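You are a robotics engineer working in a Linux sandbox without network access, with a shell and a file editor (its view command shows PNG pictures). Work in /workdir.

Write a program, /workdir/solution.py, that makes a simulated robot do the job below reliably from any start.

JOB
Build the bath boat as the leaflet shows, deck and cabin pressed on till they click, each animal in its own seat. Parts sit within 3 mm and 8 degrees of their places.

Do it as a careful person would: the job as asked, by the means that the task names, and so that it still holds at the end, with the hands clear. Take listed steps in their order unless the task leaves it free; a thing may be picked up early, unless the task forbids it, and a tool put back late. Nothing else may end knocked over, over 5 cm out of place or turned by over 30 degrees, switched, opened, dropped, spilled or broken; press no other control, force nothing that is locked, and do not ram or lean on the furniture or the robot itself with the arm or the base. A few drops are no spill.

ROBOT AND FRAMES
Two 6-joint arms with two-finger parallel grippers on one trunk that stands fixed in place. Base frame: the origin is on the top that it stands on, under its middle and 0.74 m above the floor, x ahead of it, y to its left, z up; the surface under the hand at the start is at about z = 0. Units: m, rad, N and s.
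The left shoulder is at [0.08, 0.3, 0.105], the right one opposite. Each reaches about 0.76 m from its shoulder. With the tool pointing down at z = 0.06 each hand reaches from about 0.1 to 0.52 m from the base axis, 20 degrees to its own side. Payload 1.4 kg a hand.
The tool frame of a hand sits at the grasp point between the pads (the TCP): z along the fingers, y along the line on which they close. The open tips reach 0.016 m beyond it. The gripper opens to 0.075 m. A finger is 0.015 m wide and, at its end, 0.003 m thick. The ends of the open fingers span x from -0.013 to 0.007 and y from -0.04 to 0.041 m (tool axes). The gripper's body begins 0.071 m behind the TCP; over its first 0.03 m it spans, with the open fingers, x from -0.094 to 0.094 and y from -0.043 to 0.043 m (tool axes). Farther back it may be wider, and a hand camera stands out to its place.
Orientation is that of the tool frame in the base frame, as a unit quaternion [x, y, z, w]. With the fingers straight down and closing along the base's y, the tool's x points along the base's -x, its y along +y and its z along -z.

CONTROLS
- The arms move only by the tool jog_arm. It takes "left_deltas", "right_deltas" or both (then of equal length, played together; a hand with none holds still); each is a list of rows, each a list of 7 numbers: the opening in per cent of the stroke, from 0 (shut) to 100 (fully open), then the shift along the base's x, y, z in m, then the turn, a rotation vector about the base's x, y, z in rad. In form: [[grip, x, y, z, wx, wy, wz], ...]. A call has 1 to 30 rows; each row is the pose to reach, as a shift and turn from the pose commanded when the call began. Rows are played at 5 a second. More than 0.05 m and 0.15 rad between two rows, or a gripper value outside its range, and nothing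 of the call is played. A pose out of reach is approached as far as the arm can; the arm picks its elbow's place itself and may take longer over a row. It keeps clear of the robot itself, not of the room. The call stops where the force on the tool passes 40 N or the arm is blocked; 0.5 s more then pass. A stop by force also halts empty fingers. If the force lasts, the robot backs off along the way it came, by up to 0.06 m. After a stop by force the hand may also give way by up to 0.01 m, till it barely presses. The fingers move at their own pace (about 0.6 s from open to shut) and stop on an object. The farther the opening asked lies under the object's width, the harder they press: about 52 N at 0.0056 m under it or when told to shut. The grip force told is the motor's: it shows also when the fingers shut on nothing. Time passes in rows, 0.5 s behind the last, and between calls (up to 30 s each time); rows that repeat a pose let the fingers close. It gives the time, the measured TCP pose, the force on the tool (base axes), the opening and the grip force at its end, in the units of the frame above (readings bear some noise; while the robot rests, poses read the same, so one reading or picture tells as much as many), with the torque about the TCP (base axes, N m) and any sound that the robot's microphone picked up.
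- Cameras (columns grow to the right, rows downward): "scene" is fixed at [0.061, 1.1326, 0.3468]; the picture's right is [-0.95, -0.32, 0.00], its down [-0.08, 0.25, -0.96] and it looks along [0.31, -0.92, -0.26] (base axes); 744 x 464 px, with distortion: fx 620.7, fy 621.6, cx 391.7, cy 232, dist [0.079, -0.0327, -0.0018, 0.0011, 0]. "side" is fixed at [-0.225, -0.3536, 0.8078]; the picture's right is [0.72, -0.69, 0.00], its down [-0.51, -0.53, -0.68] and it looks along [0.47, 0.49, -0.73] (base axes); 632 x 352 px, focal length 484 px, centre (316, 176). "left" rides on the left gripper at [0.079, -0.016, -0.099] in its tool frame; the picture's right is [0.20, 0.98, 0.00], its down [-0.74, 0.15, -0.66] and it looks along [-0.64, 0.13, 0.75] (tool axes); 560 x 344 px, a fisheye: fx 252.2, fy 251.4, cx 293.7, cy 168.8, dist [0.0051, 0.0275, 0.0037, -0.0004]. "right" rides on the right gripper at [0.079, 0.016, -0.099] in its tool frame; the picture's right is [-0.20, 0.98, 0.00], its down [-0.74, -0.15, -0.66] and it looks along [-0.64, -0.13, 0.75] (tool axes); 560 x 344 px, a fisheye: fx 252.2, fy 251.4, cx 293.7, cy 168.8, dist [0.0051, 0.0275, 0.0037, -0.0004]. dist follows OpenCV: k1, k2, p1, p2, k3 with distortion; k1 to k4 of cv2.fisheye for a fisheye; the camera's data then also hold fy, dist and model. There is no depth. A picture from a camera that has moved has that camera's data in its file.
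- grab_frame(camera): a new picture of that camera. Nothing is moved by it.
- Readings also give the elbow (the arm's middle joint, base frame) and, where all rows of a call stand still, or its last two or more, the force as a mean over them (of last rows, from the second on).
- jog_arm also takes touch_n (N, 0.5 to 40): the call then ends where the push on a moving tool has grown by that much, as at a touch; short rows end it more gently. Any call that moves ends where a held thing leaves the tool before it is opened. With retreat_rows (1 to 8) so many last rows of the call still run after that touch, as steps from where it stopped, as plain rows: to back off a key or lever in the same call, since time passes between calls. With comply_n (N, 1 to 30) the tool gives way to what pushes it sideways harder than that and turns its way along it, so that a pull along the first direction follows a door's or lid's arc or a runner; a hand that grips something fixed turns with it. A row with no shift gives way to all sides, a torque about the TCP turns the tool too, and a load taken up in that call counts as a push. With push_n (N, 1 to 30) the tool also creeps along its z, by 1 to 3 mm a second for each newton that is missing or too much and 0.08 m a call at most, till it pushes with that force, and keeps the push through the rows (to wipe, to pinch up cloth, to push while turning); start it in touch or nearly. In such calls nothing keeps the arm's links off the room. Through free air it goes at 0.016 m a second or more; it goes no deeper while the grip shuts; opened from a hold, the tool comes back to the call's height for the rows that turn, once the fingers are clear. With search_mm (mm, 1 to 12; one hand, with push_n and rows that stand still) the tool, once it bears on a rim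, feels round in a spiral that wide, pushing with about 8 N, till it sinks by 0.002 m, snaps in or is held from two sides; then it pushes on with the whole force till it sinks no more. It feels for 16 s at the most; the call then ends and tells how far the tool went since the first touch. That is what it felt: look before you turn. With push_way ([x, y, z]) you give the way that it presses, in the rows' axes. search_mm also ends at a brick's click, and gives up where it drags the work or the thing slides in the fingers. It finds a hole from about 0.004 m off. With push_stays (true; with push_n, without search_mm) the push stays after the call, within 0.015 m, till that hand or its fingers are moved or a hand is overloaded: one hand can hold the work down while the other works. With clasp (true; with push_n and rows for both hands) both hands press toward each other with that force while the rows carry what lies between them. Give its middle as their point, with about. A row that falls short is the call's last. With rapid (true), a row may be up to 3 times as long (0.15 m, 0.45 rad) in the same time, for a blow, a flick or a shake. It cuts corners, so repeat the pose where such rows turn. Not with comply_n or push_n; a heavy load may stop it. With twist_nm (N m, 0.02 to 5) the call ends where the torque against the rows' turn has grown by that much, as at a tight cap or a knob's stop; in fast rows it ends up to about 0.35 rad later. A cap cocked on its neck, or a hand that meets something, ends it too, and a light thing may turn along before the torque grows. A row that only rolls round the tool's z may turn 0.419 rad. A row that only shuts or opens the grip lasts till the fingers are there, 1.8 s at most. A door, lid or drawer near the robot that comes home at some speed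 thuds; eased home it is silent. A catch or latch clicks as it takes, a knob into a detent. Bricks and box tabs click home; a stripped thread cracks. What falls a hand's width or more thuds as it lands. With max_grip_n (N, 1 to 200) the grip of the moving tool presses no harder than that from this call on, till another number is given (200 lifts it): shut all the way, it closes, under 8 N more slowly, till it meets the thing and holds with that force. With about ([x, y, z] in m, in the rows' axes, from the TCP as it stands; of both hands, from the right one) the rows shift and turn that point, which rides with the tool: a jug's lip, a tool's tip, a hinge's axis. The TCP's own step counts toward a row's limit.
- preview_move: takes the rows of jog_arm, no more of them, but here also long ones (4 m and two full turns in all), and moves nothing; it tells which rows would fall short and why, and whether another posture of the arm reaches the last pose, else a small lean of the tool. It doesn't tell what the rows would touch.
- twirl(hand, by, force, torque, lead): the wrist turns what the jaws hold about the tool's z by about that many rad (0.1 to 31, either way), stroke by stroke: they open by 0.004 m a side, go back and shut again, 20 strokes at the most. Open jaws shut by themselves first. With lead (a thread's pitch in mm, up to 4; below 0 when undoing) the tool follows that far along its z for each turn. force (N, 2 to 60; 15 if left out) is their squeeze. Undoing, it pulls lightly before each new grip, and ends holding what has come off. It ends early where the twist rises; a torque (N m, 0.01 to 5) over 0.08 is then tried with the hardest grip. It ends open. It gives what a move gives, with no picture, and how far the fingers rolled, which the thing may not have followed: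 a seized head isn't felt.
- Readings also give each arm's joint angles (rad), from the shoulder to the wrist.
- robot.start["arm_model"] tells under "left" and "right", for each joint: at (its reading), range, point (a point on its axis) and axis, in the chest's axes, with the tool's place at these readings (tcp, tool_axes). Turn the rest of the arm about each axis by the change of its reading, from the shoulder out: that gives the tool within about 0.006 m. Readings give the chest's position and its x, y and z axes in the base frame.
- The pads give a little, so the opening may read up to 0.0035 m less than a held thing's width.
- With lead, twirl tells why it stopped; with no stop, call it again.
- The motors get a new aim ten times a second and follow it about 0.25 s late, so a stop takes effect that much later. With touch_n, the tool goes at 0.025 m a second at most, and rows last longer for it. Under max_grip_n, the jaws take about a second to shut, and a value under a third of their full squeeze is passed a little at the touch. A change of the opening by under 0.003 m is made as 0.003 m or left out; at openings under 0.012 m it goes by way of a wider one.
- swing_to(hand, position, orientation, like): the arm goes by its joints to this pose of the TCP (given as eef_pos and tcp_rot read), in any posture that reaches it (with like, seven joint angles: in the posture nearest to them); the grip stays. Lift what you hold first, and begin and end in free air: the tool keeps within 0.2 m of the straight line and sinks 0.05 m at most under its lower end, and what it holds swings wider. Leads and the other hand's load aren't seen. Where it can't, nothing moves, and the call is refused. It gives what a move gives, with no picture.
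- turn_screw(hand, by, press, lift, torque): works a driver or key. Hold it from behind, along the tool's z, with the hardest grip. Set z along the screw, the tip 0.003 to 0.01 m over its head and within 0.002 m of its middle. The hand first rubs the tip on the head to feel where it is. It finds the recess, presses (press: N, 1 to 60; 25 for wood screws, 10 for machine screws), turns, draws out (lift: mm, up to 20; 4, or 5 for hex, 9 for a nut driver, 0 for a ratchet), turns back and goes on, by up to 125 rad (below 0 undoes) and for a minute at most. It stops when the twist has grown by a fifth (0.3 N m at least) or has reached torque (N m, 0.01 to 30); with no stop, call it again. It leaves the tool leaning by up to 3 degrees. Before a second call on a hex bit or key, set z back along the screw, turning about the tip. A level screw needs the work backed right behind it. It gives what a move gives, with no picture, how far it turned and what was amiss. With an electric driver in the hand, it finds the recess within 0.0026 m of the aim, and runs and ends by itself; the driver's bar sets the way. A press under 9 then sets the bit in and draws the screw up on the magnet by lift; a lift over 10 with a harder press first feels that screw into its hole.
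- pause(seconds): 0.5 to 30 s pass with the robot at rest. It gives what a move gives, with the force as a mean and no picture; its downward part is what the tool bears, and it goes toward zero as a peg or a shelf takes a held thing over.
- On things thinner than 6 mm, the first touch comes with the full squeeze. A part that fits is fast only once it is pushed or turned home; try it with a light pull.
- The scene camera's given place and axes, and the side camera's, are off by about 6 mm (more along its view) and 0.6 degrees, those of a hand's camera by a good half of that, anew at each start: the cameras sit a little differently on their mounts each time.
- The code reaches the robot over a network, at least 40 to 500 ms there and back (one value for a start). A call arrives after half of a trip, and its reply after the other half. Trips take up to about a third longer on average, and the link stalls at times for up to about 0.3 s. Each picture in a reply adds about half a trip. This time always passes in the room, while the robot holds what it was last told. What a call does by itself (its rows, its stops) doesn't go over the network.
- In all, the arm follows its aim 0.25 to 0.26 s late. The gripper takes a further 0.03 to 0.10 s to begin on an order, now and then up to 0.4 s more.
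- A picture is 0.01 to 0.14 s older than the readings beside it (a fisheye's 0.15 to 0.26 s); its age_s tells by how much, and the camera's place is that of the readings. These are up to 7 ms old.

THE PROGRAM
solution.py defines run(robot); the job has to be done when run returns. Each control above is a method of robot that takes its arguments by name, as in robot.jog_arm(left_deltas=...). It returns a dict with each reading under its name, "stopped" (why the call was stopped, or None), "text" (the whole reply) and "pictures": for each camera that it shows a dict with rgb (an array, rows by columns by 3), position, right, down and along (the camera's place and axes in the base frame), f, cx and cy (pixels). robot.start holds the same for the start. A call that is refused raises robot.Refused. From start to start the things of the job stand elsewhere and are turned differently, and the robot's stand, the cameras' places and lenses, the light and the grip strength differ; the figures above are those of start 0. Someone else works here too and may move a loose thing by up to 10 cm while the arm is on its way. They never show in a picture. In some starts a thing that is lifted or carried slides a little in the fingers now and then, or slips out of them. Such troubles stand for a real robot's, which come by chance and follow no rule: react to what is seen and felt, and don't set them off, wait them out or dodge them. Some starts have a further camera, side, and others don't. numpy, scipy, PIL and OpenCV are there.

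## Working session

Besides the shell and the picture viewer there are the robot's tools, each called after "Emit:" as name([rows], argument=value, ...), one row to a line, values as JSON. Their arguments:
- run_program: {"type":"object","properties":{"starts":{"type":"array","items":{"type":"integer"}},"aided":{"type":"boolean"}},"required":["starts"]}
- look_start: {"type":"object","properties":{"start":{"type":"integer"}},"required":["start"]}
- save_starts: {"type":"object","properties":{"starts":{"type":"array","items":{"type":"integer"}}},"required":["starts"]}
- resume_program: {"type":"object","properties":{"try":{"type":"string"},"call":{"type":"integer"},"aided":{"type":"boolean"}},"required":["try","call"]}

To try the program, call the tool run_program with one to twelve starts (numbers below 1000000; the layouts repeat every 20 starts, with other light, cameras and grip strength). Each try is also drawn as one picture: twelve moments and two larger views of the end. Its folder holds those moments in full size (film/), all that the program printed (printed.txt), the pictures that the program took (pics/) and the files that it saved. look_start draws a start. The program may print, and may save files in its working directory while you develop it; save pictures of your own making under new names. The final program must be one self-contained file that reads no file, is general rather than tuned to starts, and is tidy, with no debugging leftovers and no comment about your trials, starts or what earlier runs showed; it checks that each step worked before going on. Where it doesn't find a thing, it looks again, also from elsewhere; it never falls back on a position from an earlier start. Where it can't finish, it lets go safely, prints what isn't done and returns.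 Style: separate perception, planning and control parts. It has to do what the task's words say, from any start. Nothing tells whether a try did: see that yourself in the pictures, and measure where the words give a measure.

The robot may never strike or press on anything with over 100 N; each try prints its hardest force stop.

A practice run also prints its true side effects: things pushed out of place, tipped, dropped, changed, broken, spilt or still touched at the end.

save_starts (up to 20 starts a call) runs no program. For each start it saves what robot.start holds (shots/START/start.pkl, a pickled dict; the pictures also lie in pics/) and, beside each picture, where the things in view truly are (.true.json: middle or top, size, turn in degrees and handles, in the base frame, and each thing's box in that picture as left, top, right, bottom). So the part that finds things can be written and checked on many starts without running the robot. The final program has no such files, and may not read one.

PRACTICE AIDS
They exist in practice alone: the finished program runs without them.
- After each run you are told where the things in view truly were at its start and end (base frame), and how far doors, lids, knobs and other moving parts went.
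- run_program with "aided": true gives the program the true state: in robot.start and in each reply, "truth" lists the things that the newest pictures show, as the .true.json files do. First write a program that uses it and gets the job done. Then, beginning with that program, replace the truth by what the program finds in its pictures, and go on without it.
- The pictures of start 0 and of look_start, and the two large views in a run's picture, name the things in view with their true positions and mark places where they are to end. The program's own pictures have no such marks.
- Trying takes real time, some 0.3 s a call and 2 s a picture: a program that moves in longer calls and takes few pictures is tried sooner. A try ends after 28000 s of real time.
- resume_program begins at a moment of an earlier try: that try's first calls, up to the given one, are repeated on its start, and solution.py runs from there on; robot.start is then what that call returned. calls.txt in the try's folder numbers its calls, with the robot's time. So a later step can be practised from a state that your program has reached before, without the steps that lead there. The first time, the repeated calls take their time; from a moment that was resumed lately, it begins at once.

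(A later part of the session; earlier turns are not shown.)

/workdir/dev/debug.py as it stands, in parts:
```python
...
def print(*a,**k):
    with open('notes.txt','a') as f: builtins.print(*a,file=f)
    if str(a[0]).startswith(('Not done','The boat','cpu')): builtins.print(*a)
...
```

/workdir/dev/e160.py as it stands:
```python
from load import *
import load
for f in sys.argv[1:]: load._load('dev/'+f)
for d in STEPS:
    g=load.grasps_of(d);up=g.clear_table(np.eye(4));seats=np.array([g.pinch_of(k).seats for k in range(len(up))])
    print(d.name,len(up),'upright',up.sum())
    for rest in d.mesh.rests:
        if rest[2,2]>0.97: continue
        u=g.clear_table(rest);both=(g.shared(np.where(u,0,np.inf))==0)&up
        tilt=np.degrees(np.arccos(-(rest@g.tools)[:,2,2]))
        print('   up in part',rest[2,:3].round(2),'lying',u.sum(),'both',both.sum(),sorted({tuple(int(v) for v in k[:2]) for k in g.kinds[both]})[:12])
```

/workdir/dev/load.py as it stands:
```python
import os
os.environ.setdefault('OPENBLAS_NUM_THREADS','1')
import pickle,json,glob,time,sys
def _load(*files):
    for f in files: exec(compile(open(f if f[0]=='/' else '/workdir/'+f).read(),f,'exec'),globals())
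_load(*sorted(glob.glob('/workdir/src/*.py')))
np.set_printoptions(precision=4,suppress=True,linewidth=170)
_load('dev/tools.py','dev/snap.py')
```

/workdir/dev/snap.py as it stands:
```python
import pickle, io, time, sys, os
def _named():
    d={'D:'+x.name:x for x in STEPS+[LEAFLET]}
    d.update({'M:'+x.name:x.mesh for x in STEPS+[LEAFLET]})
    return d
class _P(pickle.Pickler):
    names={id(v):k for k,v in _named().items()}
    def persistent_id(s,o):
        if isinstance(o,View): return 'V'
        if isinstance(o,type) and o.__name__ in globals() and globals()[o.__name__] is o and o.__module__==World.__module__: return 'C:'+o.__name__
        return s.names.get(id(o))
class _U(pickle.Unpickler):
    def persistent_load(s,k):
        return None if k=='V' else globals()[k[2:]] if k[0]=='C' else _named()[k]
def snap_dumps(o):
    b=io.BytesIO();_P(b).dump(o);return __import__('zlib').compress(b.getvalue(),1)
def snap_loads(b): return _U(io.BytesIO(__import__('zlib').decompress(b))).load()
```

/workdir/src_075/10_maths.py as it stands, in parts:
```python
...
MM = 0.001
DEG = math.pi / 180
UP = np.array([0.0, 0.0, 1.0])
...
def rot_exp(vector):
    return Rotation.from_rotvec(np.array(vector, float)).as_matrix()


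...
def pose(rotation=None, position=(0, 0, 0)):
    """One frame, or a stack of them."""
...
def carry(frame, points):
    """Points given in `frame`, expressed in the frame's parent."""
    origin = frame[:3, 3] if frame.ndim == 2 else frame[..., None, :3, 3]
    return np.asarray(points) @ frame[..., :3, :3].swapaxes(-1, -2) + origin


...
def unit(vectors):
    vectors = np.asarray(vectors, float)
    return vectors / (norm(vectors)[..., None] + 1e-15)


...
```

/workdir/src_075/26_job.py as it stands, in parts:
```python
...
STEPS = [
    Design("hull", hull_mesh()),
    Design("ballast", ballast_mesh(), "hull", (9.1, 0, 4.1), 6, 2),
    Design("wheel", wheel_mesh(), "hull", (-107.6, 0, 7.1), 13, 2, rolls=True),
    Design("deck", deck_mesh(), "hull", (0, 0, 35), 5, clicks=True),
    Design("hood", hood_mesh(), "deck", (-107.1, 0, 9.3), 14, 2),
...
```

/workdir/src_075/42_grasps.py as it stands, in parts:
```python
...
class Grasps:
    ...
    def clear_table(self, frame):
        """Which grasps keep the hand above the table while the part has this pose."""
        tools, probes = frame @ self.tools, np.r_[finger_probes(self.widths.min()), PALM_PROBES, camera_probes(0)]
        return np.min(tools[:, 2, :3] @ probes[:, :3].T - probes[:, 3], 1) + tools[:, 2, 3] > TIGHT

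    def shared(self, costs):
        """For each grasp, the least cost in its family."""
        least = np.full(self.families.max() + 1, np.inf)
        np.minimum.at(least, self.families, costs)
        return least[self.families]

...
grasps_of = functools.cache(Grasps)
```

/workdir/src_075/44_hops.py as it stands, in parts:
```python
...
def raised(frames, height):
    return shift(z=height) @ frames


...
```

```bash
cd /workdir/dev; time python3 e160.py; cat ../src/22_shapes.py | sed -n 60,115p; cat ../src/26_job.py
```

```text
hull 26 upright 26
   up in part [-0.03 -0.98  0.18] lying 2 both 2 [(1, -40), (1, -30)]
   up in part [-0.03  0.98  0.18] lying 2 both 2 [(1, -40), (1, -30)]
ballast 656 upright 160
wheel 168 upright 76
   up in part [0.85 0.   0.53] lying 49 both 56 [(0, -60), (0, -55), (0, -50), (0, -45), (0, -40), (0, -30), (0, -20), (0, 0), (0, 10), (0, 20), (0, 30), (0, 40)]
   up in part [-0.85  0.    0.53] lying 49 both 56 [(0, -60), (0, -55), (0, -50), (0, -45), (0, -40), (0, -30), (0, -20), (0, 0), (0, 10), (0, 20), (0, 30), (0, 40)]
   up in part [-0.99  0.   -0.11] lying 29 both 14 [(0, -60), (0, -55), (0, 45), (0, 50)]
   up in part [ 0.85 -0.   -0.53] lying 10 both 0 []
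   up in part [0.09 0.64 0.76] lying 71 both 56 [(0, -60), (0, -55), (0, -50), (0, -45), (0, -40), (0, -30), (0, -20), (0, -10), (0, 0), (0, 10), (0, 20), (0, 30)]
   up in part [-0.72 -0.64  0.25] lying 66 both 46 [(0, -60), (0, -55), (0, -50), (0, -45), (0, 10), (0, 20), (0, 30), (0, 40), (0, 45), (0, 50), (2, -55), (2, -50)]
   up in part [ 0.65 -0.64  0.41] lying 69 both 58 [(0, -60), (0, -55), (0, -50), (0, -45), (0, -40), (0, -30), (0, 0), (0, 10), (0, 20), (0, 30), (0, 40), (0, 45)]
   up in part [-0.54  0.64  0.54] lying 67 both 68 [(0, -60), (0, -55), (0, -50), (0, -45), (0, -40), (0, -30), (0, -20), (0, -10), (0, 0), (0, 10), (0, 20), (0, 30)]
   up in part [0.65 0.64 0.41] lying 69 both 58 [(0, -60), (0, -55), (0, -50), (0, -45), (0, -40), (0, -30), (0, 0), (0, 10), (0, 20), (0, 30), (0, 40), (0, 45)]
   up in part [-0.09 -0.64  0.76] lying 71 both 56 [(0, -60), (0, -55), (0, -50), (0, -45), (0, -40), (0, -30), (0, -20), (0, -10), (0, 0), (0, 10), (0, 20), (0, 30)]
   up in part [ 0.65  0.64 -0.41] lying 26 both 0 []
   up in part [-0.72  0.64 -0.25] lying 36 both 0 []
   up in part [ 0.54 -0.64 -0.54] lying 17 both 0 []
   up in part [-0.65 -0.64 -0.41] lying 26 both 0 []
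   up in part [-0.  1.  0.] lying 30 both 7 [(1, -55), (1, -50), (1, -45), (1, -40), (1, 20), (1, 30), (1, 40)]
   up in part [-0. -1.  0.] lying 30 both 7 [(2, -55), (2, -50), (2, -45), (2, -40), (2, 20), (2, 30), (2, 40)]
deck 1014 upright 747
hood 778 upright 200
   up in part [-1.  0.  0.] lying 0 both 0 []
   up in part [1. 0. 0.] lying 0 both 0 []
   up in part [-0.  1.  0.] lying 263 both 44 [(0, -50), (0, -45), (0, -40), (0, 30), (1, -50), (2, -50), (2, -45), (2, -40), (2, -30), (2, 20), (2, 30), (4, -50)]
   up in part [-0. -1.  0.] lying 263 both 44 [(0, -50), (0, -45), (0, -40), (0, 30), (1, -50), (1, -45), (1, -40), (1, -30), (1, 20), (1, 30), (2, -50), (3, -50)]
cabin 328 upright 100
   up in part [-0. -1.  0.] lying 48 both 14 [(1, -55), (1, -50), (1, 40), (1, 45)]
   up in part [-0.  1.  0.] lying 48 both 14 [(1, -55), (1, -50), (1, 40), (1, 45)]
   up in part [1. 0. 0.] lying 49 both 16 [(0, -55), (0, -50), (0, -45), (0, 40), (0, 45)]
   up in part [-1. -0.  0.] lying 49 both 16 [(0, -55), (0, -50), (0, -45), (0, 40), (0, 45)]
roof 1925 upright 1075
   up in part [-0.  1.  0.] lying 232 both 40 [(3, -50), (5, -50), (5, -45), (5, -40), (5, 30), (6, -55), (6, -50), (6, -45), (6, 40), (7, -55), (7, -50), (7, -45)]
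   up in part [-0. -1.  0.] lying 232 both 40 [(3, -50), (4, -50), (4, -45), (4, -40), (4, 30), (6, -55), (6, -50), (6, -45), (6, 40), (7, -55), (7, -50), (7, -45)]
   up in part [1. 0. 0.] lying 303 both 89 [(0, -50), (0, -45), (2, -50), (2, -45), (2, -40), (2, 30), (6, -55), (6, -50), (6, -45), (6, -40), (6, -30), (6, 20)]
   up in part [-1.  0.  0.] lying 303 both 89 [(0, -50), (0, -45), (1, -50), (1, -45), (1, -40), (1, 30), (6, -55), (6, 40), (7, -55), (7, -50), (7, -45), (7, -40)]
aft funnel 3936 upright 1152
   up in part [-0.92  0.38  0.02] lying 104 both 48 [(0, 40), (0, 45)]
   up in part [-0.61 -0.79  0.02] lying 104 both 48 [(0, 40), (0, 45)]
   up in part [0.38 0.92 0.02] lying 104 both 48 [(0, 40), (0, 45)]
   up in part [-0.92 -0.38  0.02] lying 104 both 48 [(0, 40), (0, 45)]
   up in part [ 0.38 -0.92  0.02] lying 104 both 48 [(0, 40), (0, 45)]
   up in part [0.79 0.61 0.02] lying 104 both 48 [(0, 40), (0, 45)]
   up in part [-0.61  0.79  0.02] lying 104 both 48 [(0, 40), (0, 45)]
   up in part [ 0.79 -0.61  0.02] lying 104 both 48 [(0, 40), (0, 45)]
   up in part [-0.13 -0.99  0.02] lying 104 both 48 [(0, 40), (0, 45)]
   up in part [ 0.99 -0.13  0.02] lying 104 both 48 [(0, 40), (0, 45)]
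   up in part [-0.13  0.99  0.02] lying 104 both 48 [(0, 40), (0, 45)]
fore funnel 3936 upright 1152
   up in part [-0.92  0.38  0.02] lying 104 both 48 [(0, 40), (0, 45)]
   up in part [-0.61 -0.79  0.02] lying 104 both 48 [(0, 40), (0, 45)]
   up in part [0.38 0.92 0.02] lying 104 both 48 [(0, 40), (0, 45)]
   up in part [-0.92 -0.38  0.02] lying 104 both 48 [(0, 40), (0, 45)]
   up in part [ 0.38 -0.92  0.02] lying 104 both 48 [(0, 40), (0, 45)]
   up in part [0.79 0.61 0.02] lying 104 both 48 [(0, 40), (0, 45)]
   up in part [-0.61  0.79  0.02] lying 104 both 48 [(0, 40), (0, 45)]
   up in part [ 0.79 -0.61  0.02] lying 104 both 48 [(0, 40), (0, 45)]
   up in part [-0.13 -0.99  0.02] lying 104 both 48 [(0, 40), (0, 45)]
   up in part [ 0.99 -0.13  0.02] lying 104 both 48 [(0, 40), (0, 45)]
   up in part [-0.13  0.99  0.02] lying 104 both 48 [(0, 40), (0, 45)]
mast 1649 upright 325
   up in part [ 0.19  0.98 -0.08] lying 130 both 4 [(2, 45), (2, 50)]
   up in part [ 0.19 -0.98 -0.08] lying 132 both 4 [(2, 45), (2, 50)]
   up in part [-0.96  0.26 -0.08] lying 108 both 0 []
   up in part [-0.96 -0.26 -0.08] lying 106 both 0 []
   up in part [ 0.96 -0.    0.28] lying 490 both 146 [(0, -50), (0, -45), (0, -40), (0, 30), (1, -60), (1, -55), (1, -50), (1, -45), (1, -40), (1, 20), (1, 30), (1, 40)]
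lifebuoy 2952 upright 696
   up in part [ 0.96 -0.13  0.26] lying 362 both 264 [(0, -50), (0, -45), (0, -40), (0, 30)]
   up in part [-0.96  0.13  0.26] lying 362 both 264 [(0, -50), (0, -45), (0, -40), (0, 30)]
   up in part [ 0.13 -0.96  0.26] lying 362 both 264 [(0, -50), (0, -45), (0, -40), (0, 30)]
   up in part [-0.13  0.96  0.26] lying 362 both 264 [(0, -50), (0, -45), (0, -40), (0, 30)]
   up in part [-0.59 -0.77  0.26] lying 362 both 264 [(0, -50), (0, -45), (0, -40), (0, 30)]
   up in part [0.59 0.77 0.26] lying 362 both 264 [(0, -50), (0, -45), (0, -40), (0, 30)]
   up in part [ 0.37 -0.89 -0.26] lying 244 both 0 []
   up in part [-0.37  0.89 -0.26] lying 244 both 0 []
   up in part [-0.89 -0.37 -0.26] lying 244 both 0 []
   up in part [ 0.37  0.89 -0.26] lying 244 both 0 []
   up in part [ 0.89 -0.37 -0.26] lying 244 both 0 []
   up in part [-0.37 -0.89 -0.26] lying 244 both 0 []
   up in part [-0.89  0.37 -0.26] lying 244 both 0 []
   up in part [ 0.89  0.37 -0.26] lying 244 both 0 []
lion 2021 upright 414
   up in part [0.98 0.2  0.  ] lying 85 both 1 [(2, -60)]
   up in part [ 0.92 -0.38  0.01] lying 76 both 0 []
   up in part [-0.73 -0.69  0.01] lying 157 both 8 [(0, 40), (1, -60), (1, -55), (1, 40), (1, 45), (1, 50)]
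   up in part [-0.73  0.69  0.01] lying 158 both 10 [(0, 40), (1, -60), (1, -55), (1, 40), (1, 45), (1, 50)]
   up in part [-0.84  0.   -0.54] lying 314 both 0 []
giraffe 2410 upright 512
   up in part [-0.61  0.8   0.02] lying 317 both 36 [(0, 40), (1, -70), (1, -65), (1, -60), (1, 40), (1, 45), (1, 50), (1, 55), (1, 60)]
   up in part [-0.61 -0.8   0.02] lying 315 both 36 [(0, 40), (1, -70), (1, -65), (1, -60), (1, 40), (1, 45), (1, 50), (1, 55), (1, 60)]
   up in part [ 0.83 -0.56  0.  ] lying 251 both 17 [(0, 40), (1, -70), (1, -65), (1, -60), (1, 40), (1, 45), (1, 50), (1, 55), (1, 60)]
   up in part [0.83 0.56 0.  ] lying 251 both 17 [(0, 40), (1, -70), (1, -65), (1, -60), (1, 40), (1, 45), (1, 50), (1, 55), (1, 60)]
   up in part [-0.94 -0.32  0.08] lying 340 both 39 [(0, 40), (1, -70), (1, -65), (1, -60), (1, -55), (1, 40), (1, 45), (1, 50), (1, 55), (1, 60)]
   up in part [-0.94  0.32  0.08] lying 341 both 39 [(0, 40), (1, -70), (1, -65), (1, -60), (1, -55), (1, 40), (1, 45), (1, 50), (1, 55), (1, 60)]
fox 2981 upright 819
   up in part [-0.56 -0.83  0.  ] lying 204 both 17 [(0, 40), (1, -60), (1, -55), (1, 40), (1, 45), (1, 50)]
   up in part [-0.56  0.83  0.  ] lying 208 both 17 [(0, 40), (1, -60), (1, -55), (1, 40), (1, 45), (1, 50)]
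   up in part [ 0.2  -0.98  0.  ] lying 99 both 0 []
   up in part [0.2  0.98 0.  ] lying 96 both 0 []
   up in part [0.83 0.56 0.  ] lying 222 both 17 [(0, 40), (1, -60), (1, -55), (1, 40), (1, 45), (1, 50)]
   up in part [ 0.83 -0.56  0.  ] lying 222 both 17 [(0, 40), (1, -60), (1, -55), (1, 40), (1, 45), (1, 50)]
   up in part [-0.73  0.   -0.68] lying 554 both 0 []
                   for x, r in ((-22.1, 4.8), (0, 2.8), (22.1, 4.8))],
                vague=[prism(centred(53, 41), 0, 6.6, WHITE)])


def funnel_mesh():
    profile = [(8.75, 0), (8.75, 25.9), (9.25, 25.9), (9.25, 34), (5.2, 34), (5.2, 0)]
    return Mesh([lathe(profile, np.array([[RED] + [BLACK] * 4 + [RED]]).T, sides=24, tube=True)])


def mast_mesh():
    return Mesh([lathe([(8.8, 0), (8.8, 13.5), (3.4, 18.4), (3.4, 66)], YELLOW),
                 ball((0, 0, 67.9), 4.5, YELLOW, 12),
                 upended(prism([(0, 46.9), (0, 64.9), (-24.8, 55.8)], -0.7, 0.7, PURPLE))])


def lifebuoy_mesh():
    stripes = np.where(np.arange(24) // 3 % 2, WHITE, ORANGE)
    return Mesh([placed(torus(10.8, 5, stripes), np.eye(3), (0, 0, 5))])


def animal(paint, neck, head, eye):
    return [lathe([(11.8, 0), (11.8, 19.5)] + neck, paint, sides=24),
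            ball((0, 0, head), 12.05, paint)] + [ball(np.multiply(eye, (1, s, 1)), 1.4, BLACK, 6)
                                                 for s in BOTH]


def lion_mesh():
    return Mesh(animal(OCHRE, [(7.75, 26.5)], 35.7, (10.5, 4.9, 39.6))
                + [ball((10, 0, 32.7), (3.5, 5, 3.8), WHITE, 10), ball((13.2, 0, 34.8), 1.7, BLACK, 6),
                   placed(torus(12.5, 5, BROWN, 16, 8), rot_y(np.pi / 2), (-2, 0, 35.7))])


def fox_mesh():
    return Mesh(animal(ORANGE, [(7.75, 26.5)], 35.7, (10.5, 4.9, 39.6))
                + [rod((8, 0, 33.3), (17.9, 0, 32.9), (6.9, 1.2), WHITE, 10),
                   ball((18.4, 0, 32.9), 1.6, BLACK, 6), ball((10, 0, 13.2), (2.2, 5.5, 4), WHITE, 10)]
                + [rod((0, s * 6.9, 44.8), (0, s * 8.9, 54.6), (3, 0.3), ORANGE) for s in BOTH])


def giraffe_mesh():
    solids = animal(LEMON, [(7.35, 27), (5.5, 50.6)], 57.6, (10.5, 4.9, 61.5))
    solids.append(ball((10, 0, 53.6), (7.2, 6.9, 5.5), WHITE, 10))
    for s in BOTH:
        solids += [ball((-0.9, s * 13.1, 63.7), (1.5, 3.5, 2), LEMON, 8),
                   rod((0, s * 3.5, 62), (0, s * 4.4, 72), (1.3, 1.8), BROWN, 6)]
    return Mesh(solids)


def leaflet_mesh():
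    """The leaflet faces -x; it leans back on a stand."""
    board = [(-96.5, 0), (-93, 0), (59.5, 263), (56, 265)]
    return Mesh([upended(prism(board, -210, 210, PRINT))], spacing=6,
                vague=[upended(prism([(-90, 0), (96.5, 0), (96.5, 3), (-90, 3)], -210, 210, WHITE)),
                       upended(prism([(-90, 0), (50, 0), (0, 155)], -150, 150, WHITE))])


# ======================================================================================
# Models: the job
# ======================================================================================

ROUND = 0


@dataclasses.dataclass(eq=False)
class Design:
    """A part as the leaflet shows it. Lengths are in mm."""

    name: str
    mesh: Mesh
    base: str = None  # the part that takes it
    seat: tuple = (0, 0, 0)  # where it sits on that part
    entry: float = 0  # how far over its seat it meets that part, if it is out of line
    turns: int = 1  # in how many ways it can be turned in its seat
    clicks: bool = False
    rolls: bool = False  # whether it is a wheel on an axle along its y

    @property
    def figure(self):
        """Whether it has to face one way in a round seat that doesn't guide it."""
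        return self.turns == 1 and self.base is not None and not self.clicks


FUNNEL = funnel_mesh()
STEPS = [
    Design("hull", hull_mesh()),
    Design("ballast", ballast_mesh(), "hull", (9.1, 0, 4.1), 6, 2),
    Design("wheel", wheel_mesh(), "hull", (-107.6, 0, 7.1), 13, 2, rolls=True),
    Design("deck", deck_mesh(), "hull", (0, 0, 35), 5, clicks=True),
    Design("hood", hood_mesh(), "deck", (-107.1, 0, 9.3), 14, 2),
    Design("cabin", cabin_mesh(), "deck", (-38.2, 0, 9.3), 10, 2, clicks=True),
    Design("roof", roof_mesh(), "cabin", (0, 0, 26.8), 6.6, 2),
    Design("aft funnel", FUNNEL, "roof", (-22.1, 0, 10.8), 12.4, ROUND),
    Design("fore funnel", FUNNEL, "roof", (22.1, 0, 10.8), 12.4, ROUND),
    Design("mast", mast_mesh(), "roof", (0, 0, 10.8), 12.4),
    Design("lifebuoy", lifebuoy_mesh(), "deck", (107, 0, 9.3), 16, ROUND),
    Design("lion", lion_mesh(), "deck", (*SEATS["lion"], 9.3), 6.7),
    Design("giraffe", giraffe_mesh(), "deck", (*SEATS["giraffe"], 9.3), 6.7),
    Design("fox", fox_mesh(), "deck", (*SEATS["fox"], 9.3), 6.7),
]
LEAFLET = Design("leaflet", leaflet_mesh())

real	0m8.416s
user	0m8.194s
sys	0m0.212s
```

```bash
cd /workdir/dev; ls -t *.py | head -40; cat igrip.py; cat build.py; grep -l "resume\|pickle" i*.py 2>/dev/null; cat tools.py | head -80
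```

```text
e160.py
igrip.py
ilean.py
t112.py
p_trace.py
t111.py
t110.py
e151.py
e150.py
mont.py
tools.py
t108.py
e142.py
t107.py
t106.py
e141.py
t105.py
t104.py
t103.py
t102.py
e140.py
t101.py
t100.py
t99.py
e1.py
t98.py
t97.py
judge.py
e135.py
t96.py
replay.py
tshort.py
e134.py
t95.py
t94.py
t93.py
t92.py
e133.py
t91.py
t90.py
# faults: a stop as the fingers shut on the wheel and the fox; a narrowed grip on the ballast, the lion and the mast
FAULTS={'wheel':'stop','fox':'stop','ballast':'narrow','lion':'narrow','mast':'narrow'}
_shut0=Worker._shut_on
def _shut1(s,arm,part,width):
    if FAULTS.get(part.name)=='stop':
        del FAULTS[part.name];set0=s.driver.set_fingers
        def once(a,w):
            del s.driver.set_fingers;set0(a,w);note('INJECT stop',part.name);raise Setback('the arm was stopped')
        s.driver.set_fingers=once
    _shut0(s,arm,part,width)
Worker._shut_on=_shut1
_line0=Seating._line_up
def _line1(s):
    if FAULTS.get(s.part.name)=='narrow':
        del FAULTS[s.part.name];s.arm.grip+=4*MM;note('INJECT narrow',s.part.name)
    _line0(s)
Seating._line_up=_line1
import glob,sys,re
src='\n\n'.join(open(f).read().strip('\n')+'\n' for f in sorted(glob.glob('/workdir/src/*.py')))
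if 'final' in sys.argv:
    src=re.sub(r'(?m)^ +note\(.*\n','',src)
    assert not re.search(r'\b(note|show6|hop_text|open)\(',src);compile(src,'solution.py','exec')
else:
    src="import os\nos.environ.setdefault('OPENBLAS_NUM_THREADS','1')\n"+src+'\n'+''.join(open('/workdir/dev/'+f).read() for f in ['tools.py','snap.py']+[a for a in sys.argv[1:]]+['debug.py'])
open('/workdir/solution.py','w').write(src);print(len(src.splitlines()),'lines')
icmd.py
TRUE_NAME={'hull':'boat hull','ballast':'ballast weight','wheel':'paddle wheel','deck':'boat deck','hood':'wheel hood','cabin':'boat cabin','roof':'cabin roof','aft funnel':'boat funnel','fore funnel':'boat funnel','mast':'flag mast','lifebuoy':'toy lifebuoy','lion':'toy lion','giraffe':'toy giraffe','fox':'toy fox','leaflet':'boat leaflet'}
TRUE_OFF={'mast':-8.5,'lion':0,'fox':3,'giraffe':2.5}
def true_frame(name,t):
    R=rot_z(np.radians(t['yaw']+(90 if name=='leaflet' else 0)))
    return pose(R,np.array([*t['centre'][:2],t['centre'][2]-t['size'][2]/2])-R[:,0]*TRUE_OFF.get(name,0)*MM)
def true_frames(things):
    out={};things=list(things)
    for n,tn in TRUE_NAME.items():
        for t in things:
            if t['name']==tn: out[n]=true_frame(n,t);things.remove(t);break
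    return out
def shot_truth(i):
    T={}
    for f in glob.glob(f'/workdir/shots/{i}/pics/*.true.json'):
        for t in json.load(open(f))['things']: T[(t['name'],tuple(t['centre']))]=t
    out=true_frames([t for k,t in sorted(T.items())])
    for f in out.values(): f[2,3]=0
    return out
def shot_start(i): return pickle.load(open(f'/workdir/shots/{i}/start.pkl','rb'))
def canvas(v,scale=1):
    im=np.clip(255*(v.colour*np.array([112,130,146])/190.)**.8,0,255).astype(np.uint8)[:,:,::-1]
    return cv2.resize(im,None,fx=scale,fy=scale,interpolation=cv2.INTER_CUBIC)
def overlay(v,bodies,idx=None,scale=3):
    im=canvas(v,scale)
    for i in (range(len(bodies)) if idx is None else idx):
        e=Edges(v,bodies,i,2,most=3000);r,w,_,_=e.pull(invert(v.pose)@bodies[i][1],.8)
        for u,ww in zip(e.pixels,w/e.weights): cv2.circle(im,tuple(((u+.5)*scale*16-8).round().astype(int)),10,(0,255,0) if ww>.3 else (255,0,255),-1,cv2.LINE_AA,4)
    return im
def tile(ims,cols):
    ims=list(ims)
    while len(ims)%cols: ims.append(ims[0]*0)
    return np.vstack([np.hstack(ims[k:k+cols]) for k in range(0,len(ims),cols)])
def show6(d): return '[%.1f %.1f %.1f | %.1f %.1f %.1f]'%(*(d[:3]/MM),*(d[3:]/DEG))
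def part_errors(w,T,names=None):
    out=[]
    for n,p in w.parts.items():
        if names and n not in names: continue
        if not p.root.found: out.append(n+':--');continue
        c=[k for k in T if k.split()[-1]==n.split()[-1]]
        if not c: continue
        f=p.frame;k=min(c,key=lambda k:norm(T[k][:2,3]-f[:2,3]));tu=p.design.turns
        d=(f[:3,3]-T[k][:3,3])/MM;a=wrap((heading(f)-heading(T[k]))*tu)/tu/DEG if tu else 0
        out.append('%s(%.0f,%.0f;%.0f)'%(n.split()[-1][:4],d[0],d[1],a))
    return ' '.join(out)
def true_world(i):
    s=shot_start(i);w=World(s);T=shot_truth(i)
    for n,f in T.items():
        t=w.leaflet if n=='leaflet' else w.parts[n];t.put(None,f,lying(1,1));t.found=True
    pts=np.array([f[:2,3] for n,f in T.items()]+[(0.06,.3),(0.06,-.3),(0,0)])
    pts=(pts[:,None]+rot_z(np.arange(8)*np.pi/4)[:,:2,0]*.08).reshape(-1,2)
    w.table.sides=ConvexHull(pts).equations
    return w
def hop_text(w,p,h):
    if h is None: return 'NONE'
    g=grasps_of(p.design);t=p.frame@g.tools[h.pick]
    return '%s w%.0f tilt%.0f r%.2f c%.1f%s'%(h.arm.side[0],g.widths[h.pick]/MM,np.degrees(np.arccos(-t[2,2])),norm(t[:2,3]-h.arm.foot[:2,3]),h.cost,'' if h.site is None else ' via(%.2f,%.2f)'%tuple(h.site[:2,3]))
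def run_dir(r): return sorted(glob.glob('/workdir/runs/%s*'%r))[0]
def snap(r,n,cam='*'):
    from PIL import Image
    f=sorted(glob.glob(run_dir(r)+'/snap/%03d_%s.pkl'%(n,cam)))[0];w,name,pic,truth=snap_loads(open(f,'rb').read())
    w.table.points=TableMap().points;w.leaflet_views=[];w.recent=[];pic['rgb']=np.array(Image.open(pic_file(r,n,name)).convert('RGB'));return w,name,pic,truth
def snaps(r): return sorted({int(os.path.basename(f).split('_')[0]) for f in glob.glob(run_dir(r)+'/snap/*.pkl')})
def crop_at(im,uv,size):
    x,y=np.clip((np.array(uv)-size/2).astype(int),0,[im.shape[1]-size,im.shape[0]-size]);return im[y:y+size,x:x+size].copy()
def pic_file(r,n,name):
    if n==0: return run_dir(r)+'/pics/000_%s.png'%name
    fs=sorted(glob.glob(run_dir(r)+'/pics/*.png'),key=lambda f:int(os.path.basename(f).split('_')[0]))
    ns=[k for k in snaps(r) if k];return fs[len(fs)-len(ns)+ns.index(n)]
def note(*a): a[0] and print('   ',*a,flush=True)
def gap_list(w,arm,q,room=None,n=4):
    room=room or Room.as_it_is(w,arm);names={id(t.mesh):t.name for t in w.things};out=[]
    links=arm.links_at(q[None]);hand=carry(links[:,6],room.hand[:,:3]);sets={'hand':(hand,room.hand[:,3])}
    for j,pr in LINK_PROBES.items(): sets['L%d'%j]=(carry(links[:,j],pr[:,:3]),pr[:,3])
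    for sn,(pts,rad) in sets.items():
        for mesh,frame,margin in room.bodies: out.append((gaps_to(mesh,frame,pts,rad,0.08)[0],sn,names.get(id(mesh),'robot'),margin))
        out.append((np.min(w.before_wall(pts)-rad),sn,'wall',0.02))
    front=room.hand[:,2]>-0.13
    for j in range(4): out.append((gaps_to(LINKS[j],links[:,j],hand[:,front],room.hand[front,3],.08)[0],'hand','self%d'%j,0))
    out.sort(key=lambda o:guarded(o[0],o[3]));return ', '.join('%.0f %s-%s'%(o[0]*1000,*o[1:3]) for o in out[:n])
_snap0=snap
```

```bash
cd /workdir; cat src/10_maths.py | grep -n "^def \|^[A-Z]" ; grep -n "def rests" -A32 src/20_mesh.py; grep -n "def standing" -A6 src/*.py; grep -n "^SEATS" -A2 src/*.py; ls runs/075_start369; ls runs/075_start369/pics | tail -30
```

```text
5:MM = 0.001
6:DEG = math.pi / 180
7:UP = np.array([0.0, 0.0, 1.0])
8:DOWN = np.diag([-1.0, 1.0, -1.0])
11:def rot_about(axis, angle):
24:def rot_exp(vector):
28:def rot_log(matrix):
32:def pose(rotation=None, position=(0, 0, 0)):
41:def shift(x=0.0, y=0.0, z=0.0):
45:def invert(frame):
50:def carry(frame, points):
56:def nudge(frame, step):
61:def difference(to, start):
67:def lever(axes, arm):
75:def spread(millimetres, degrees):
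81:def norm(vectors):
85:def unit(vectors):
90:def wrap(angle):
94:def heading(frame):
98:def turn_onto(a, b):
106:def sphere_points(count):
112:def thinned(points, spacing):
117:def root(covariance):
222:    def rests(self):
223-        """Poses in which the mesh can stand upright (the first) or lie on its side on level ground."""
224-        planes = ConvexHull(self.corners - self.centre).equations
225-        downs, heights = planes[:, :3], -planes[:, 3]
226-        lowest = np.where(downs @ downs.T > 0.95, heights, np.inf).min(1)
227-        rests = [np.eye(4)]
228-        for k in [] if self.mirrors else np.argsort(heights):
229-            tipping = np.max((self.corners - self.centre) @ unit(downs[k] + 0.1 * VIEWPOINTS).T, 0)
230-            steady = heights[k] < min(lowest[k], tipping.min()) + 0.3 * MM
231-            if steady and downs[k, 2] < 0.7 and all(rest[2, :3] @ downs[k] > -0.87 for rest in rests):
232-                rests.append(pose(turn_onto(downs[k], -UP), UP * (heights[k] + downs[k] @ self.centre)))
233-        return np.array(rests)
234-
235-    def _patches(self, spacing):
236-        """Yield the corners, then points on each face that are no farther apart than `spacing`."""
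237-        yield self.corners
238-        for a, b, c in self.corners[self.faces]:
239-            u = np.linspace(0, 1, int(max(norm(b - a), norm(c - a)) / spacing) + 2)[:, None, None]
240-            v = np.linspace(0, 1, int(norm(c - b) / spacing) + 2)[:, None]
241-            yield (a + u * (b - a + v * (c - b))).reshape(-1, 3)
242-
243-    def skin(self, spacing):
244-        """Points that cover the whole surface."""
245-        return np.concatenate(list(self._patches(spacing)))
246-
247-    @functools.lru_cache(64)
248-    def dots(self, spacing):
249-        """Points of the surface, about `spacing` apart."""
250-        return thinned(self.skin(spacing / 2), spacing)
251-
252-    @functools.cached_property
253-    def _field(self):
254-        """A grid's corner and cell size, and each cell's squared distance (in cells) from the solid."""
src/35_detect.py:14:def standing(frame):
src/35_detect.py-15-    """Whether a thing with this pose stands upright on the table."""
src/35_detect.py-16-    return frame[2, 2] > 0.99 and frame[2, 3] < 3 * MM
src/35_detect.py-17-
src/35_detect.py-18-
src/35_detect.py-19-def unrolled(mesh, frame):
src/35_detect.py-20-    """The pose of a wheel, turned about its axle until it is as upright as it can be."""
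src/22_shapes.py:5:SEATS = {"lion": (64.1, 0), "giraffe": (22.1, 21.5), "fox": (22.1, -21.5)}
src/22_shapes.py-6-BOTH = (1, -1)
src/22_shapes.py-7-
calls.txt
film
film.png
pics
printed.txt
solution.py
590_left.json
590_left.png
594_left.json
594_left.png
598_left.json
598_left.png
600_left.json
600_left.png
604_left.json
604_left.png
608_left.json
608_left.png
612_left.json
612_left.png
615_left.json
615_left.png
617_left.json
617_left.png
621_left.json
621_left.png
625_left.json
625_left.png
627_left.json
627_left.png
630_left.json
630_left.png
632_left.json
632_left.png
636_left.json
636_left.png
```

```bash
cd /workdir/dev; cat debug.py | head -120; cat snap.py; cat ilean.py; cat icmd.py | head -40; sed -n 11,31p ../src/10_maths.py; sed -n 98,105p ../src/10_maths.py
```

```text
np.set_printoptions(precision=4,suppress=True,linewidth=170)
import builtins
def print(*a,**k):
    with open('notes.txt','a') as f: builtins.print(*a,file=f)
    if str(a[0]).startswith(('Not done','The boat','cpu')): builtins.print(*a)
class _Log:
    def __init__(s,robot):
        s._r=robot;s.start=robot.start;s.Refused=robot.Refused;s.n=0;s.truth=None;s.log=[];s.t=0
    def __getattr__(s,name):
        def call(**kw):
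            r=getattr(s._r,name)(**kw);s.n+=1;s.truth=r.get('truth',s.truth);s.t=r.get('time_s',s.t)
            s.log.append((s.n,name,kw,{k:v for k,v in r.items() if k!='pictures'}));return r
        return call
_observe=World.observe
def _obs(w,name,pic):
    os.makedirs('snap',exist_ok=True)
    votes=w.table.points;w.table.points=None;lv=w.leaflet_views,w.recent;w.leaflet_views=w.recent=[]
    open('snap/%03d_%s.pkl'%(LOG.n,name),'wb').write(snap_dumps((w,name,{k:v for k,v in pic.items() if k!='rgb'},LOG.truth)));w.table.points=votes;w.leaflet_views,w.recent=lv
    miss=set(w.missing);t=time.process_time();k=_observe(w,name,pic)
    print('    #%d %s t%.0f %.1fs fits:%s%s%s%s'%(LOG.n,name[0],LOG.t,time.process_time()-t,','.join('%s%d'%(x.name.split()[-1][:3],f.support*10) for x,f in k.fits.items()),
        ' DENIED '+','.join(x.name for x in k.denied) if k.denied else '',' NEW '+','.join(x.name for x in miss-set(w.missing)) if miss-set(w.missing) else '',
        ' LOST '+','.join(x.name for x in set(w.missing)-miss) if set(w.missing)-miss else ''),flush=True)
    return k
World.observe=_obs
_run=run
def run(robot):
    global LOG
    LOG=_Log(robot)
    try: _run(LOG)
    finally:
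        pickle.dump(LOG.log,open('log.pkl','wb'));print('cpu',round(time.process_time()),'calls',LOG.n,'rss',__import__('resource').getrusage(0).ru_maxrss//1024)
import pickle, io, time, sys, os
def _named():
    d={'D:'+x.name:x for x in STEPS+[LEAFLET]}
    d.update({'M:'+x.name:x.mesh for x in STEPS+[LEAFLET]})
    return d
class _P(pickle.Pickler):
    names={id(v):k for k,v in _named().items()}
    def persistent_id(s,o):
        if isinstance(o,View): return 'V'
        if isinstance(o,type) and o.__name__ in globals() and globals()[o.__name__] is o and o.__module__==World.__module__: return 'C:'+o.__name__
        return s.names.get(id(o))
class _U(pickle.Unpickler):
    def persistent_load(s,k):
        return None if k=='V' else globals()[k[2:]] if k[0]=='C' else _named()[k]
def snap_dumps(o):
    b=io.BytesIO();_P(b).dump(o);return __import__('zlib').compress(b.getvalue(),1)
def snap_loads(b): return _U(io.BytesIO(__import__('zlib').decompress(b))).load()
# fault: the first berth is on the deck's prong (layout 10)
_berth0=plan_berth;LEAN=dict(state=0)
def plan_berth(world,hull):
    if LEAN['state']==2: return _berth0(world,hull)
    LEAN['state']=1;deck=world.parts['deck'];rng=np.random.default_rng(int(time.time()))
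    rel=invert(pose(rot_z(-9*DEG),np.array([0.369,0.042,0])))@pose(rot_z(-77*DEG),np.array([0.213+rng.uniform(-0.002,0.008),-0.054,0]))
    site=deck.frame@rel;site=pose(rot_z(heading(site)),site[:3,3]*[1,1,0])
    picks=pick_costs(world,hull);st=Station(world,hull,site);st.gone+=[deck]
    note('INJECT lean',site[:2,3])
    return cheapest(best_hop(hull,arm,c,st.costs(arm),site) for arm,c in picks.items())
_room0=Room.__init__
def _room1(s,world,arm,width,load=None,without=()):
    _room0(s,world,arm,width,load,without)
    if LEAN['state']==1 and load is not None and arm.links[6,1,3]>-1:
        d=world.parts['deck'];s.bodies=[b for b in s.bodies if b[0] is not d.mesh]
Room.__init__=_room1
_site0=Worker.check_site
Worker.check_site=lambda s,hop: None if LEAN['state']==1 else _site0(s,hop)
_let0=Worker.let_go
def _let1(s,arm,parent):
    LEAN['state']=2;_let0(s,arm,parent)
Worker.let_go=_let1
_adv0=Builder._advance
def _adv1(s,part):
    if part.name=='hood': s.setbacks[part]=99;return
    _adv0(s,part)
Builder._advance=_adv1
# cmd.py RUN a b : integrated commands against readings
from load import *
r=sys.argv[1];a,b=map(int,sys.argv[2:4])
L=pickle.load(open(run_dir(r)+'/log.pkl','rb'));w=snap(r,0,'scene')[0]
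C={s:ideal_tool(x.sign,x.joints) for s,x in w.arms.items()}
for n,name,kw,rep in L:
    if name!='jog_arm': continue
    s=list(kw)[0].split('_')[0];d=np.array(kw[s+'_deltas']);C[s]=nudge(C[s],d[-1,1:]);q=World.joints_in(rep,s)
    if rep['stopped']: C[s]=ideal_tool(SIDES[s],q)
    if a<=n<=b: qc=ideal_joints(SIDES[s],C[s]);print(n,s[0],len(d),'cmd',qc.round(3),'cmd-meas',((qc-q)*1000).round(),rep[s+'_wrist_force'],rep[s+'_wrist_torque'])
def rot_about(axis, angle):
    i, j = (axis + 1) % 3, (axis + 2) % 3
    result = np.zeros(np.shape(angle) + (3, 3))
    result[..., axis, axis] = 1
    result[..., i, i] = result[..., j, j] = np.cos(angle)
    result[..., j, i] = np.sin(angle)
    result[..., i, j] = -result[..., j, i]
    return result


rot_x, rot_y, rot_z = (functools.partial(rot_about, axis) for axis in range(3))


def rot_exp(vector):
    return Rotation.from_rotvec(np.array(vector, float)).as_matrix()


def rot_log(matrix):
    return Rotation.from_matrix(matrix).as_rotvec()


def turn_onto(a, b):
    """The smallest rotation that takes direction a to direction b."""
    axis = np.cross(a, b)
    if norm(axis) < 1e-9:
        axis = np.cross(a, np.eye(3)[np.argmin(np.abs(a))])
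    return rot_exp(unit(axis) * math.acos(np.clip(unit(a) @ unit(b), -1, 1)))
```

```bash
cd /workdir/dev; cat > e161.py <<'EOF'
from load import *
import load
for f in sys.argv[1:]: load._load('dev/'+f)
def atilt(mesh,rest,a):
    f=pose(rot_exp(unit(np.cross(rest[2,:3],UP))*a*DEG))
    return raised(f,-carry(f,mesh.corners)[:,2].min())
for d in STEPS:
    if d.name not in ('lion','fox','giraffe','mast','lifebuoy','aft funnel','wheel'): continue
    g=load.grasps_of(d)
    print(d.name,'centre',(d.mesh.centre/MM).round(1))
    R=[r for r in d.mesh.rests if r[2,2]<0.97]
    for rest in R[:6]:
        u=g.shared(np.where(g.clear_table(rest),0,np.inf))==0
        out=[]
        for a in (0.01,8,12):
            f=atilt(d.mesh,rest,a);out.append(int((u&g.clear_table(f)).sum()))
        both=u&g.clear_table(f)
        print('   up',rest[2,:3].round(2),f[2,:3].round(2),'both',out,sorted({tuple(int(v) for v in k[:2]) for k in g.kinds[both]})[:12],'others',[int((u&g.clear_table(r)).sum()) for r in R[:7]])
EOF
python3 e161.py
```

```text
wheel centre [-0.  -0.  22.5]
   up [0.85 0.   0.53] [0.21 0.   0.98] both [56, 54, 55] [(0, -70), (0, -65), (0, -60), (0, -55), (0, -50), (0, -45), (0, -40), (0, -30), (0, -20), (0, 0), (0, 10), (0, 20)] others [49, 49, 28, 9, 46, 40, 45]
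   up [-0.85  0.    0.53] [-0.21  0.    0.98] both [56, 54, 55] [(0, -70), (0, -65), (0, -60), (0, -55), (0, -50), (0, -45), (0, -40), (0, -30), (0, -20), (0, 0), (0, 10), (0, 20)] others [49, 49, 28, 9, 46, 40, 45]
   up [-0.99  0.   -0.11] [-0.21  0.    0.98] both [14, 13, 15] [(0, -70), (0, -65), (0, -60), (0, -55), (0, 45), (0, 50), (0, 55), (0, 60)] others [28, 28, 29, 10, 10, 29, 28]
   up [ 0.85 -0.   -0.53] [ 0.21 -0.    0.98] both [0, 0, 0] [] others [9, 9, 10, 10, 0, 10, 9]
   up [0.09 0.64 0.76] [0.03 0.21 0.98] both [56, 61, 64] [(0, -65), (0, -60), (0, -55), (0, -50), (0, -45), (0, -40), (0, -30), (0, -20), (0, -10), (0, 0), (0, 10), (0, 20)] others [26, 26, 7, 0, 71, 17, 23]
   up [-0.72 -0.64  0.25] [-0.16 -0.14  0.98] both [46, 46, 46] [(0, -70), (0, -65), (0, -60), (0, -55), (0, -50), (0, -45), (0, 10), (0, 20), (0, 30), (0, 40), (0, 45), (0, 50)] others [40, 40, 29, 10, 28, 66, 63]
aft funnel centre [-0.  -0.  17.3]
   up [-0.92  0.38  0.02] [-0.19  0.08  0.98] both [48, 70, 84] [(0, -70), (0, -65), (0, -60), (0, 40), (0, 45), (0, 50), (0, 55), (1, -65)] others [104, 104, 104, 104, 104, 104, 104]
   up [-0.61 -0.79  0.02] [-0.13 -0.16  0.98] both [48, 70, 84] [(0, -70), (0, -65), (0, -60), (0, 40), (0, 45), (0, 50), (0, 55), (1, -65)] others [104, 104, 104, 104, 104, 104, 104]
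   up [0.38 0.92 0.02] [0.08 0.19 0.98] both [48, 70, 84] [(0, -70), (0, -65), (0, -60), (0, 40), (0, 45), (0, 50), (0, 55), (1, -65)] others [104, 104, 104, 104, 104, 104, 104]
   up [-0.92 -0.38  0.02] [-0.19 -0.08  0.98] both [48, 70, 84] [(0, -70), (0, -65), (0, -60), (0, 40), (0, 45), (0, 50), (0, 55), (1, -65)] others [104, 104, 104, 104, 104, 104, 104]
   up [ 0.38 -0.92  0.02] [ 0.08 -0.19  0.98] both [48, 70, 84] [(0, -70), (0, -65), (0, -60), (0, 40), (0, 45), (0, 50), (0, 55), (1, -65)] others [104, 104, 104, 104, 104, 104, 104]
   up [0.79 0.61 0.02] [0.16 0.13 0.98] both [48, 70, 84] [(0, -70), (0, -65), (0, -60), (0, 40), (0, 45), (0, 50), (0, 55), (1, -65)] others [104, 104, 104, 104, 104, 104, 104]
mast centre [-1.5  0.  32.7]
   up [ 0.19  0.98 -0.08] [0.04 0.2  0.98] both [4, 7, 13] [(0, 45), (2, -70), (2, 45), (2, 50), (2, 55), (2, 60)] others [130, 0, 7, 0, 6]
   up [ 0.19 -0.98 -0.08] [ 0.04 -0.2   0.98] both [4, 8, 15] [(0, 45), (2, -70), (2, -65), (2, 45), (2, 50), (2, 55), (2, 60)] others [0, 132, 0, 7, 6]
   up [-0.96  0.26 -0.08] [-0.2   0.05  0.98] both [0, 1, 2] [(0, -60), (0, 45)] others [7, 0, 108, 60, 0]
   up [-0.96 -0.26 -0.08] [-0.2  -0.05  0.98] both [0, 1, 2] [(0, -60), (0, 45)] others [0, 7, 60, 106, 0]
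   up [ 0.96 -0.    0.28] [0.21 0.   0.98] both [146, 206, 237] [(0, -60), (0, -55), (0, -50), (0, -45), (0, -40), (0, 30), (0, 40), (0, 45), (1, -70), (1, -65), (1, -60), (1, -55)] others [6, 6, 0, 0, 490]
lifebuoy centre [-0.  0.  5.]
   up [ 0.96 -0.13  0.26] [ 0.21 -0.03  0.98] both [264, 236, 240] [(0, -60), (0, -55), (0, -50), (0, -45), (0, -40), (0, 30), (0, 40), (0, 45)] others [362, 362, 362, 362, 362, 362, 172]
   up [-0.96  0.13  0.26] [-0.21  0.03  0.98] both [264, 236, 240] [(0, -60), (0, -55), (0, -50), (0, -45), (0, -40), (0, 30), (0, 40), (0, 45)] others [362, 362, 362, 362, 362, 362, 172]
   up [ 0.13 -0.96  0.26] [ 0.03 -0.21  0.98] both [264, 236, 240] [(0, -60), (0, -55), (0, -50), (0, -45), (0, -40), (0, 30), (0, 40), (0, 45)] others [362, 362, 362, 362, 362, 362, 172]
   up [-0.13  0.96  0.26] [-0.03  0.21  0.98] both [264, 236, 240] [(0, -60), (0, -55), (0, -50), (0, -45), (0, -40), (0, 30), (0, 40), (0, 45)] others [362, 362, 362, 362, 362, 362, 172]
   up [-0.59 -0.77  0.26] [-0.13 -0.16  0.98] both [264, 236, 240] [(0, -60), (0, -55), (0, -50), (0, -45), (0, -40), (0, 30), (0, 40), (0, 45)] others [362, 362, 362, 362, 362, 362, 172]
   up [0.59 0.77 0.26] [0.13 0.16 0.98] both [264, 236, 240] [(0, -60), (0, -55), (0, -50), (0, -45), (0, -40), (0, 30), (0, 40), (0, 45)] others [362, 362, 362, 362, 362, 362, 172]
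lion centre [-0.3 -0.  26.9]
   up [0.98 0.2  0.  ] [0.2  0.04 0.98] both [1, 3, 5] [(2, -70), (2, -65), (2, -60), (2, 55), (2, 60)] others [85, 30, 0, 0, 0]
   up [ 0.92 -0.38  0.01] [ 0.19 -0.08  0.98] both [0, 0, 1] [(2, -70)] others [30, 76, 0, 0, 0]
   up [-0.73 -0.69  0.01] [-0.15 -0.14  0.98] both [8, 21, 31] [(0, -65), (0, -60), (0, -55), (0, 40), (0, 45), (0, 50), (1, -70), (1, -65), (1, -60), (1, -55), (1, 40), (1, 45)] others [0, 0, 157, 2, 45]
   up [-0.73  0.69  0.01] [-0.15  0.14  0.98] both [10, 23, 33] [(0, -65), (0, -60), (0, -55), (0, 40), (0, 45), (0, 50), (1, -70), (1, -65), (1, -60), (1, -55), (1, 40), (1, 45)] others [0, 0, 2, 158, 46]
   up [-0.84  0.   -0.54] [-0.21  0.    0.98] both [0, 0, 0] [] others [0, 0, 45, 46, 314]
giraffe centre [ 0.9 -0.  36.2]
   up [-0.61  0.8   0.02] [-0.13  0.17  0.98] both [36, 58, 76] [(0, -65), (0, -60), (0, 40), (0, 45), (0, 50), (1, -80), (1, -70), (1, -65), (1, -60), (1, 40), (1, 45), (1, 50)] others [317, 0, 0, 0, 40, 210]
   up [-0.61 -0.8   0.02] [-0.13 -0.17  0.98] both [36, 58, 76] [(0, -65), (0, -60), (0, 40), (0, 45), (0, 50), (1, -80), (1, -70), (1, -65), (1, -60), (1, 40), (1, 45), (1, 50)] others [0, 315, 0, 0, 209, 40]
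   up [ 0.83 -0.56  0.  ] [ 0.17 -0.12  0.98] both [17, 34, 48] [(0, -65), (0, -60), (0, -55), (0, 40), (0, 45), (0, 50), (1, -80), (1, -70), (1, -65), (1, -60), (1, 40), (1, 45)] others [0, 0, 251, 35, 0, 0]
   up [0.83 0.56 0.  ] [0.17 0.12 0.98] both [17, 34, 48] [(0, -65), (0, -60), (0, -55), (0, 40), (0, 45), (0, 50), (1, -80), (1, -70), (1, -65), (1, -60), (1, 40), (1, 45)] others [0, 0, 35, 251, 0, 0]
   up [-0.94 -0.32  0.08] [-0.2  -0.07  0.98] both [39, 63, 82] [(0, -65), (0, -60), (0, -55), (0, 40), (0, 45), (0, 50), (1, -80), (1, -70), (1, -65), (1, -60), (1, -55), (1, 40)] others [40, 209, 0, 0, 340, 148]
   up [-0.94  0.32  0.08] [-0.2   0.07  0.98] both [39, 63, 82] [(0, -65), (0, -60), (0, -55), (0, 40), (0, 45), (0, 50), (1, -80), (1, -70), (1, -65), (1, -60), (1, -55), (1, 40)] others [210, 40, 0, 0, 148, 341]
fox centre [ 1.4 -0.  23.7]
   up [-0.56 -0.83  0.  ] [-0.12 -0.17  0.98] both [17, 40, 57] [(0, -65), (0, -60), (0, -55), (0, 40), (0, 45), (0, 50), (1, -70), (1, -65), (1, -60), (1, -55), (1, 40), (1, 45)] others [204, 0, 21, 0, 0, 0, 31]
   up [-0.56  0.83  0.  ] [-0.12  0.17  0.98] both [17, 40, 56] [(0, -65), (0, -60), (0, -55), (0, 40), (0, 45), (0, 50), (1, -70), (1, -65), (1, -60), (1, -55), (1, 40), (1, 45)] others [0, 208, 0, 19, 0, 0, 32]
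   up [ 0.2  -0.98  0.  ] [ 0.04 -0.2   0.98] both [0, 1, 5] [(0, 50), (1, -70), (1, -65)] others [21, 0, 99, 0, 0, 20, 0]
   up [0.2  0.98 0.  ] [0.04 0.2  0.98] both [0, 1, 4] [(0, 50), (1, -70), (1, -65)] others [0, 19, 0, 96, 20, 0, 0]
   up [0.83 0.56 0.  ] [0.17 0.12 0.98] both [17, 41, 59] [(0, -65), (0, -60), (0, -55), (0, 40), (0, 45), (0, 50), (1, -70), (1, -65), (1, -60), (1, -55), (1, 40), (1, 45)] others [0, 0, 0, 20, 222, 10, 0]
   up [ 0.83 -0.56  0.  ] [ 0.17 -0.12  0.98] both [17, 41, 59] [(0, -65), (0, -60), (0, -55), (0, 40), (0, 45), (0, 50), (1, -70), (1, -65), (1, -60), (1, -55), (1, 40), (1, 45)] others [0, 0, 20, 0, 10, 222, 0]
```

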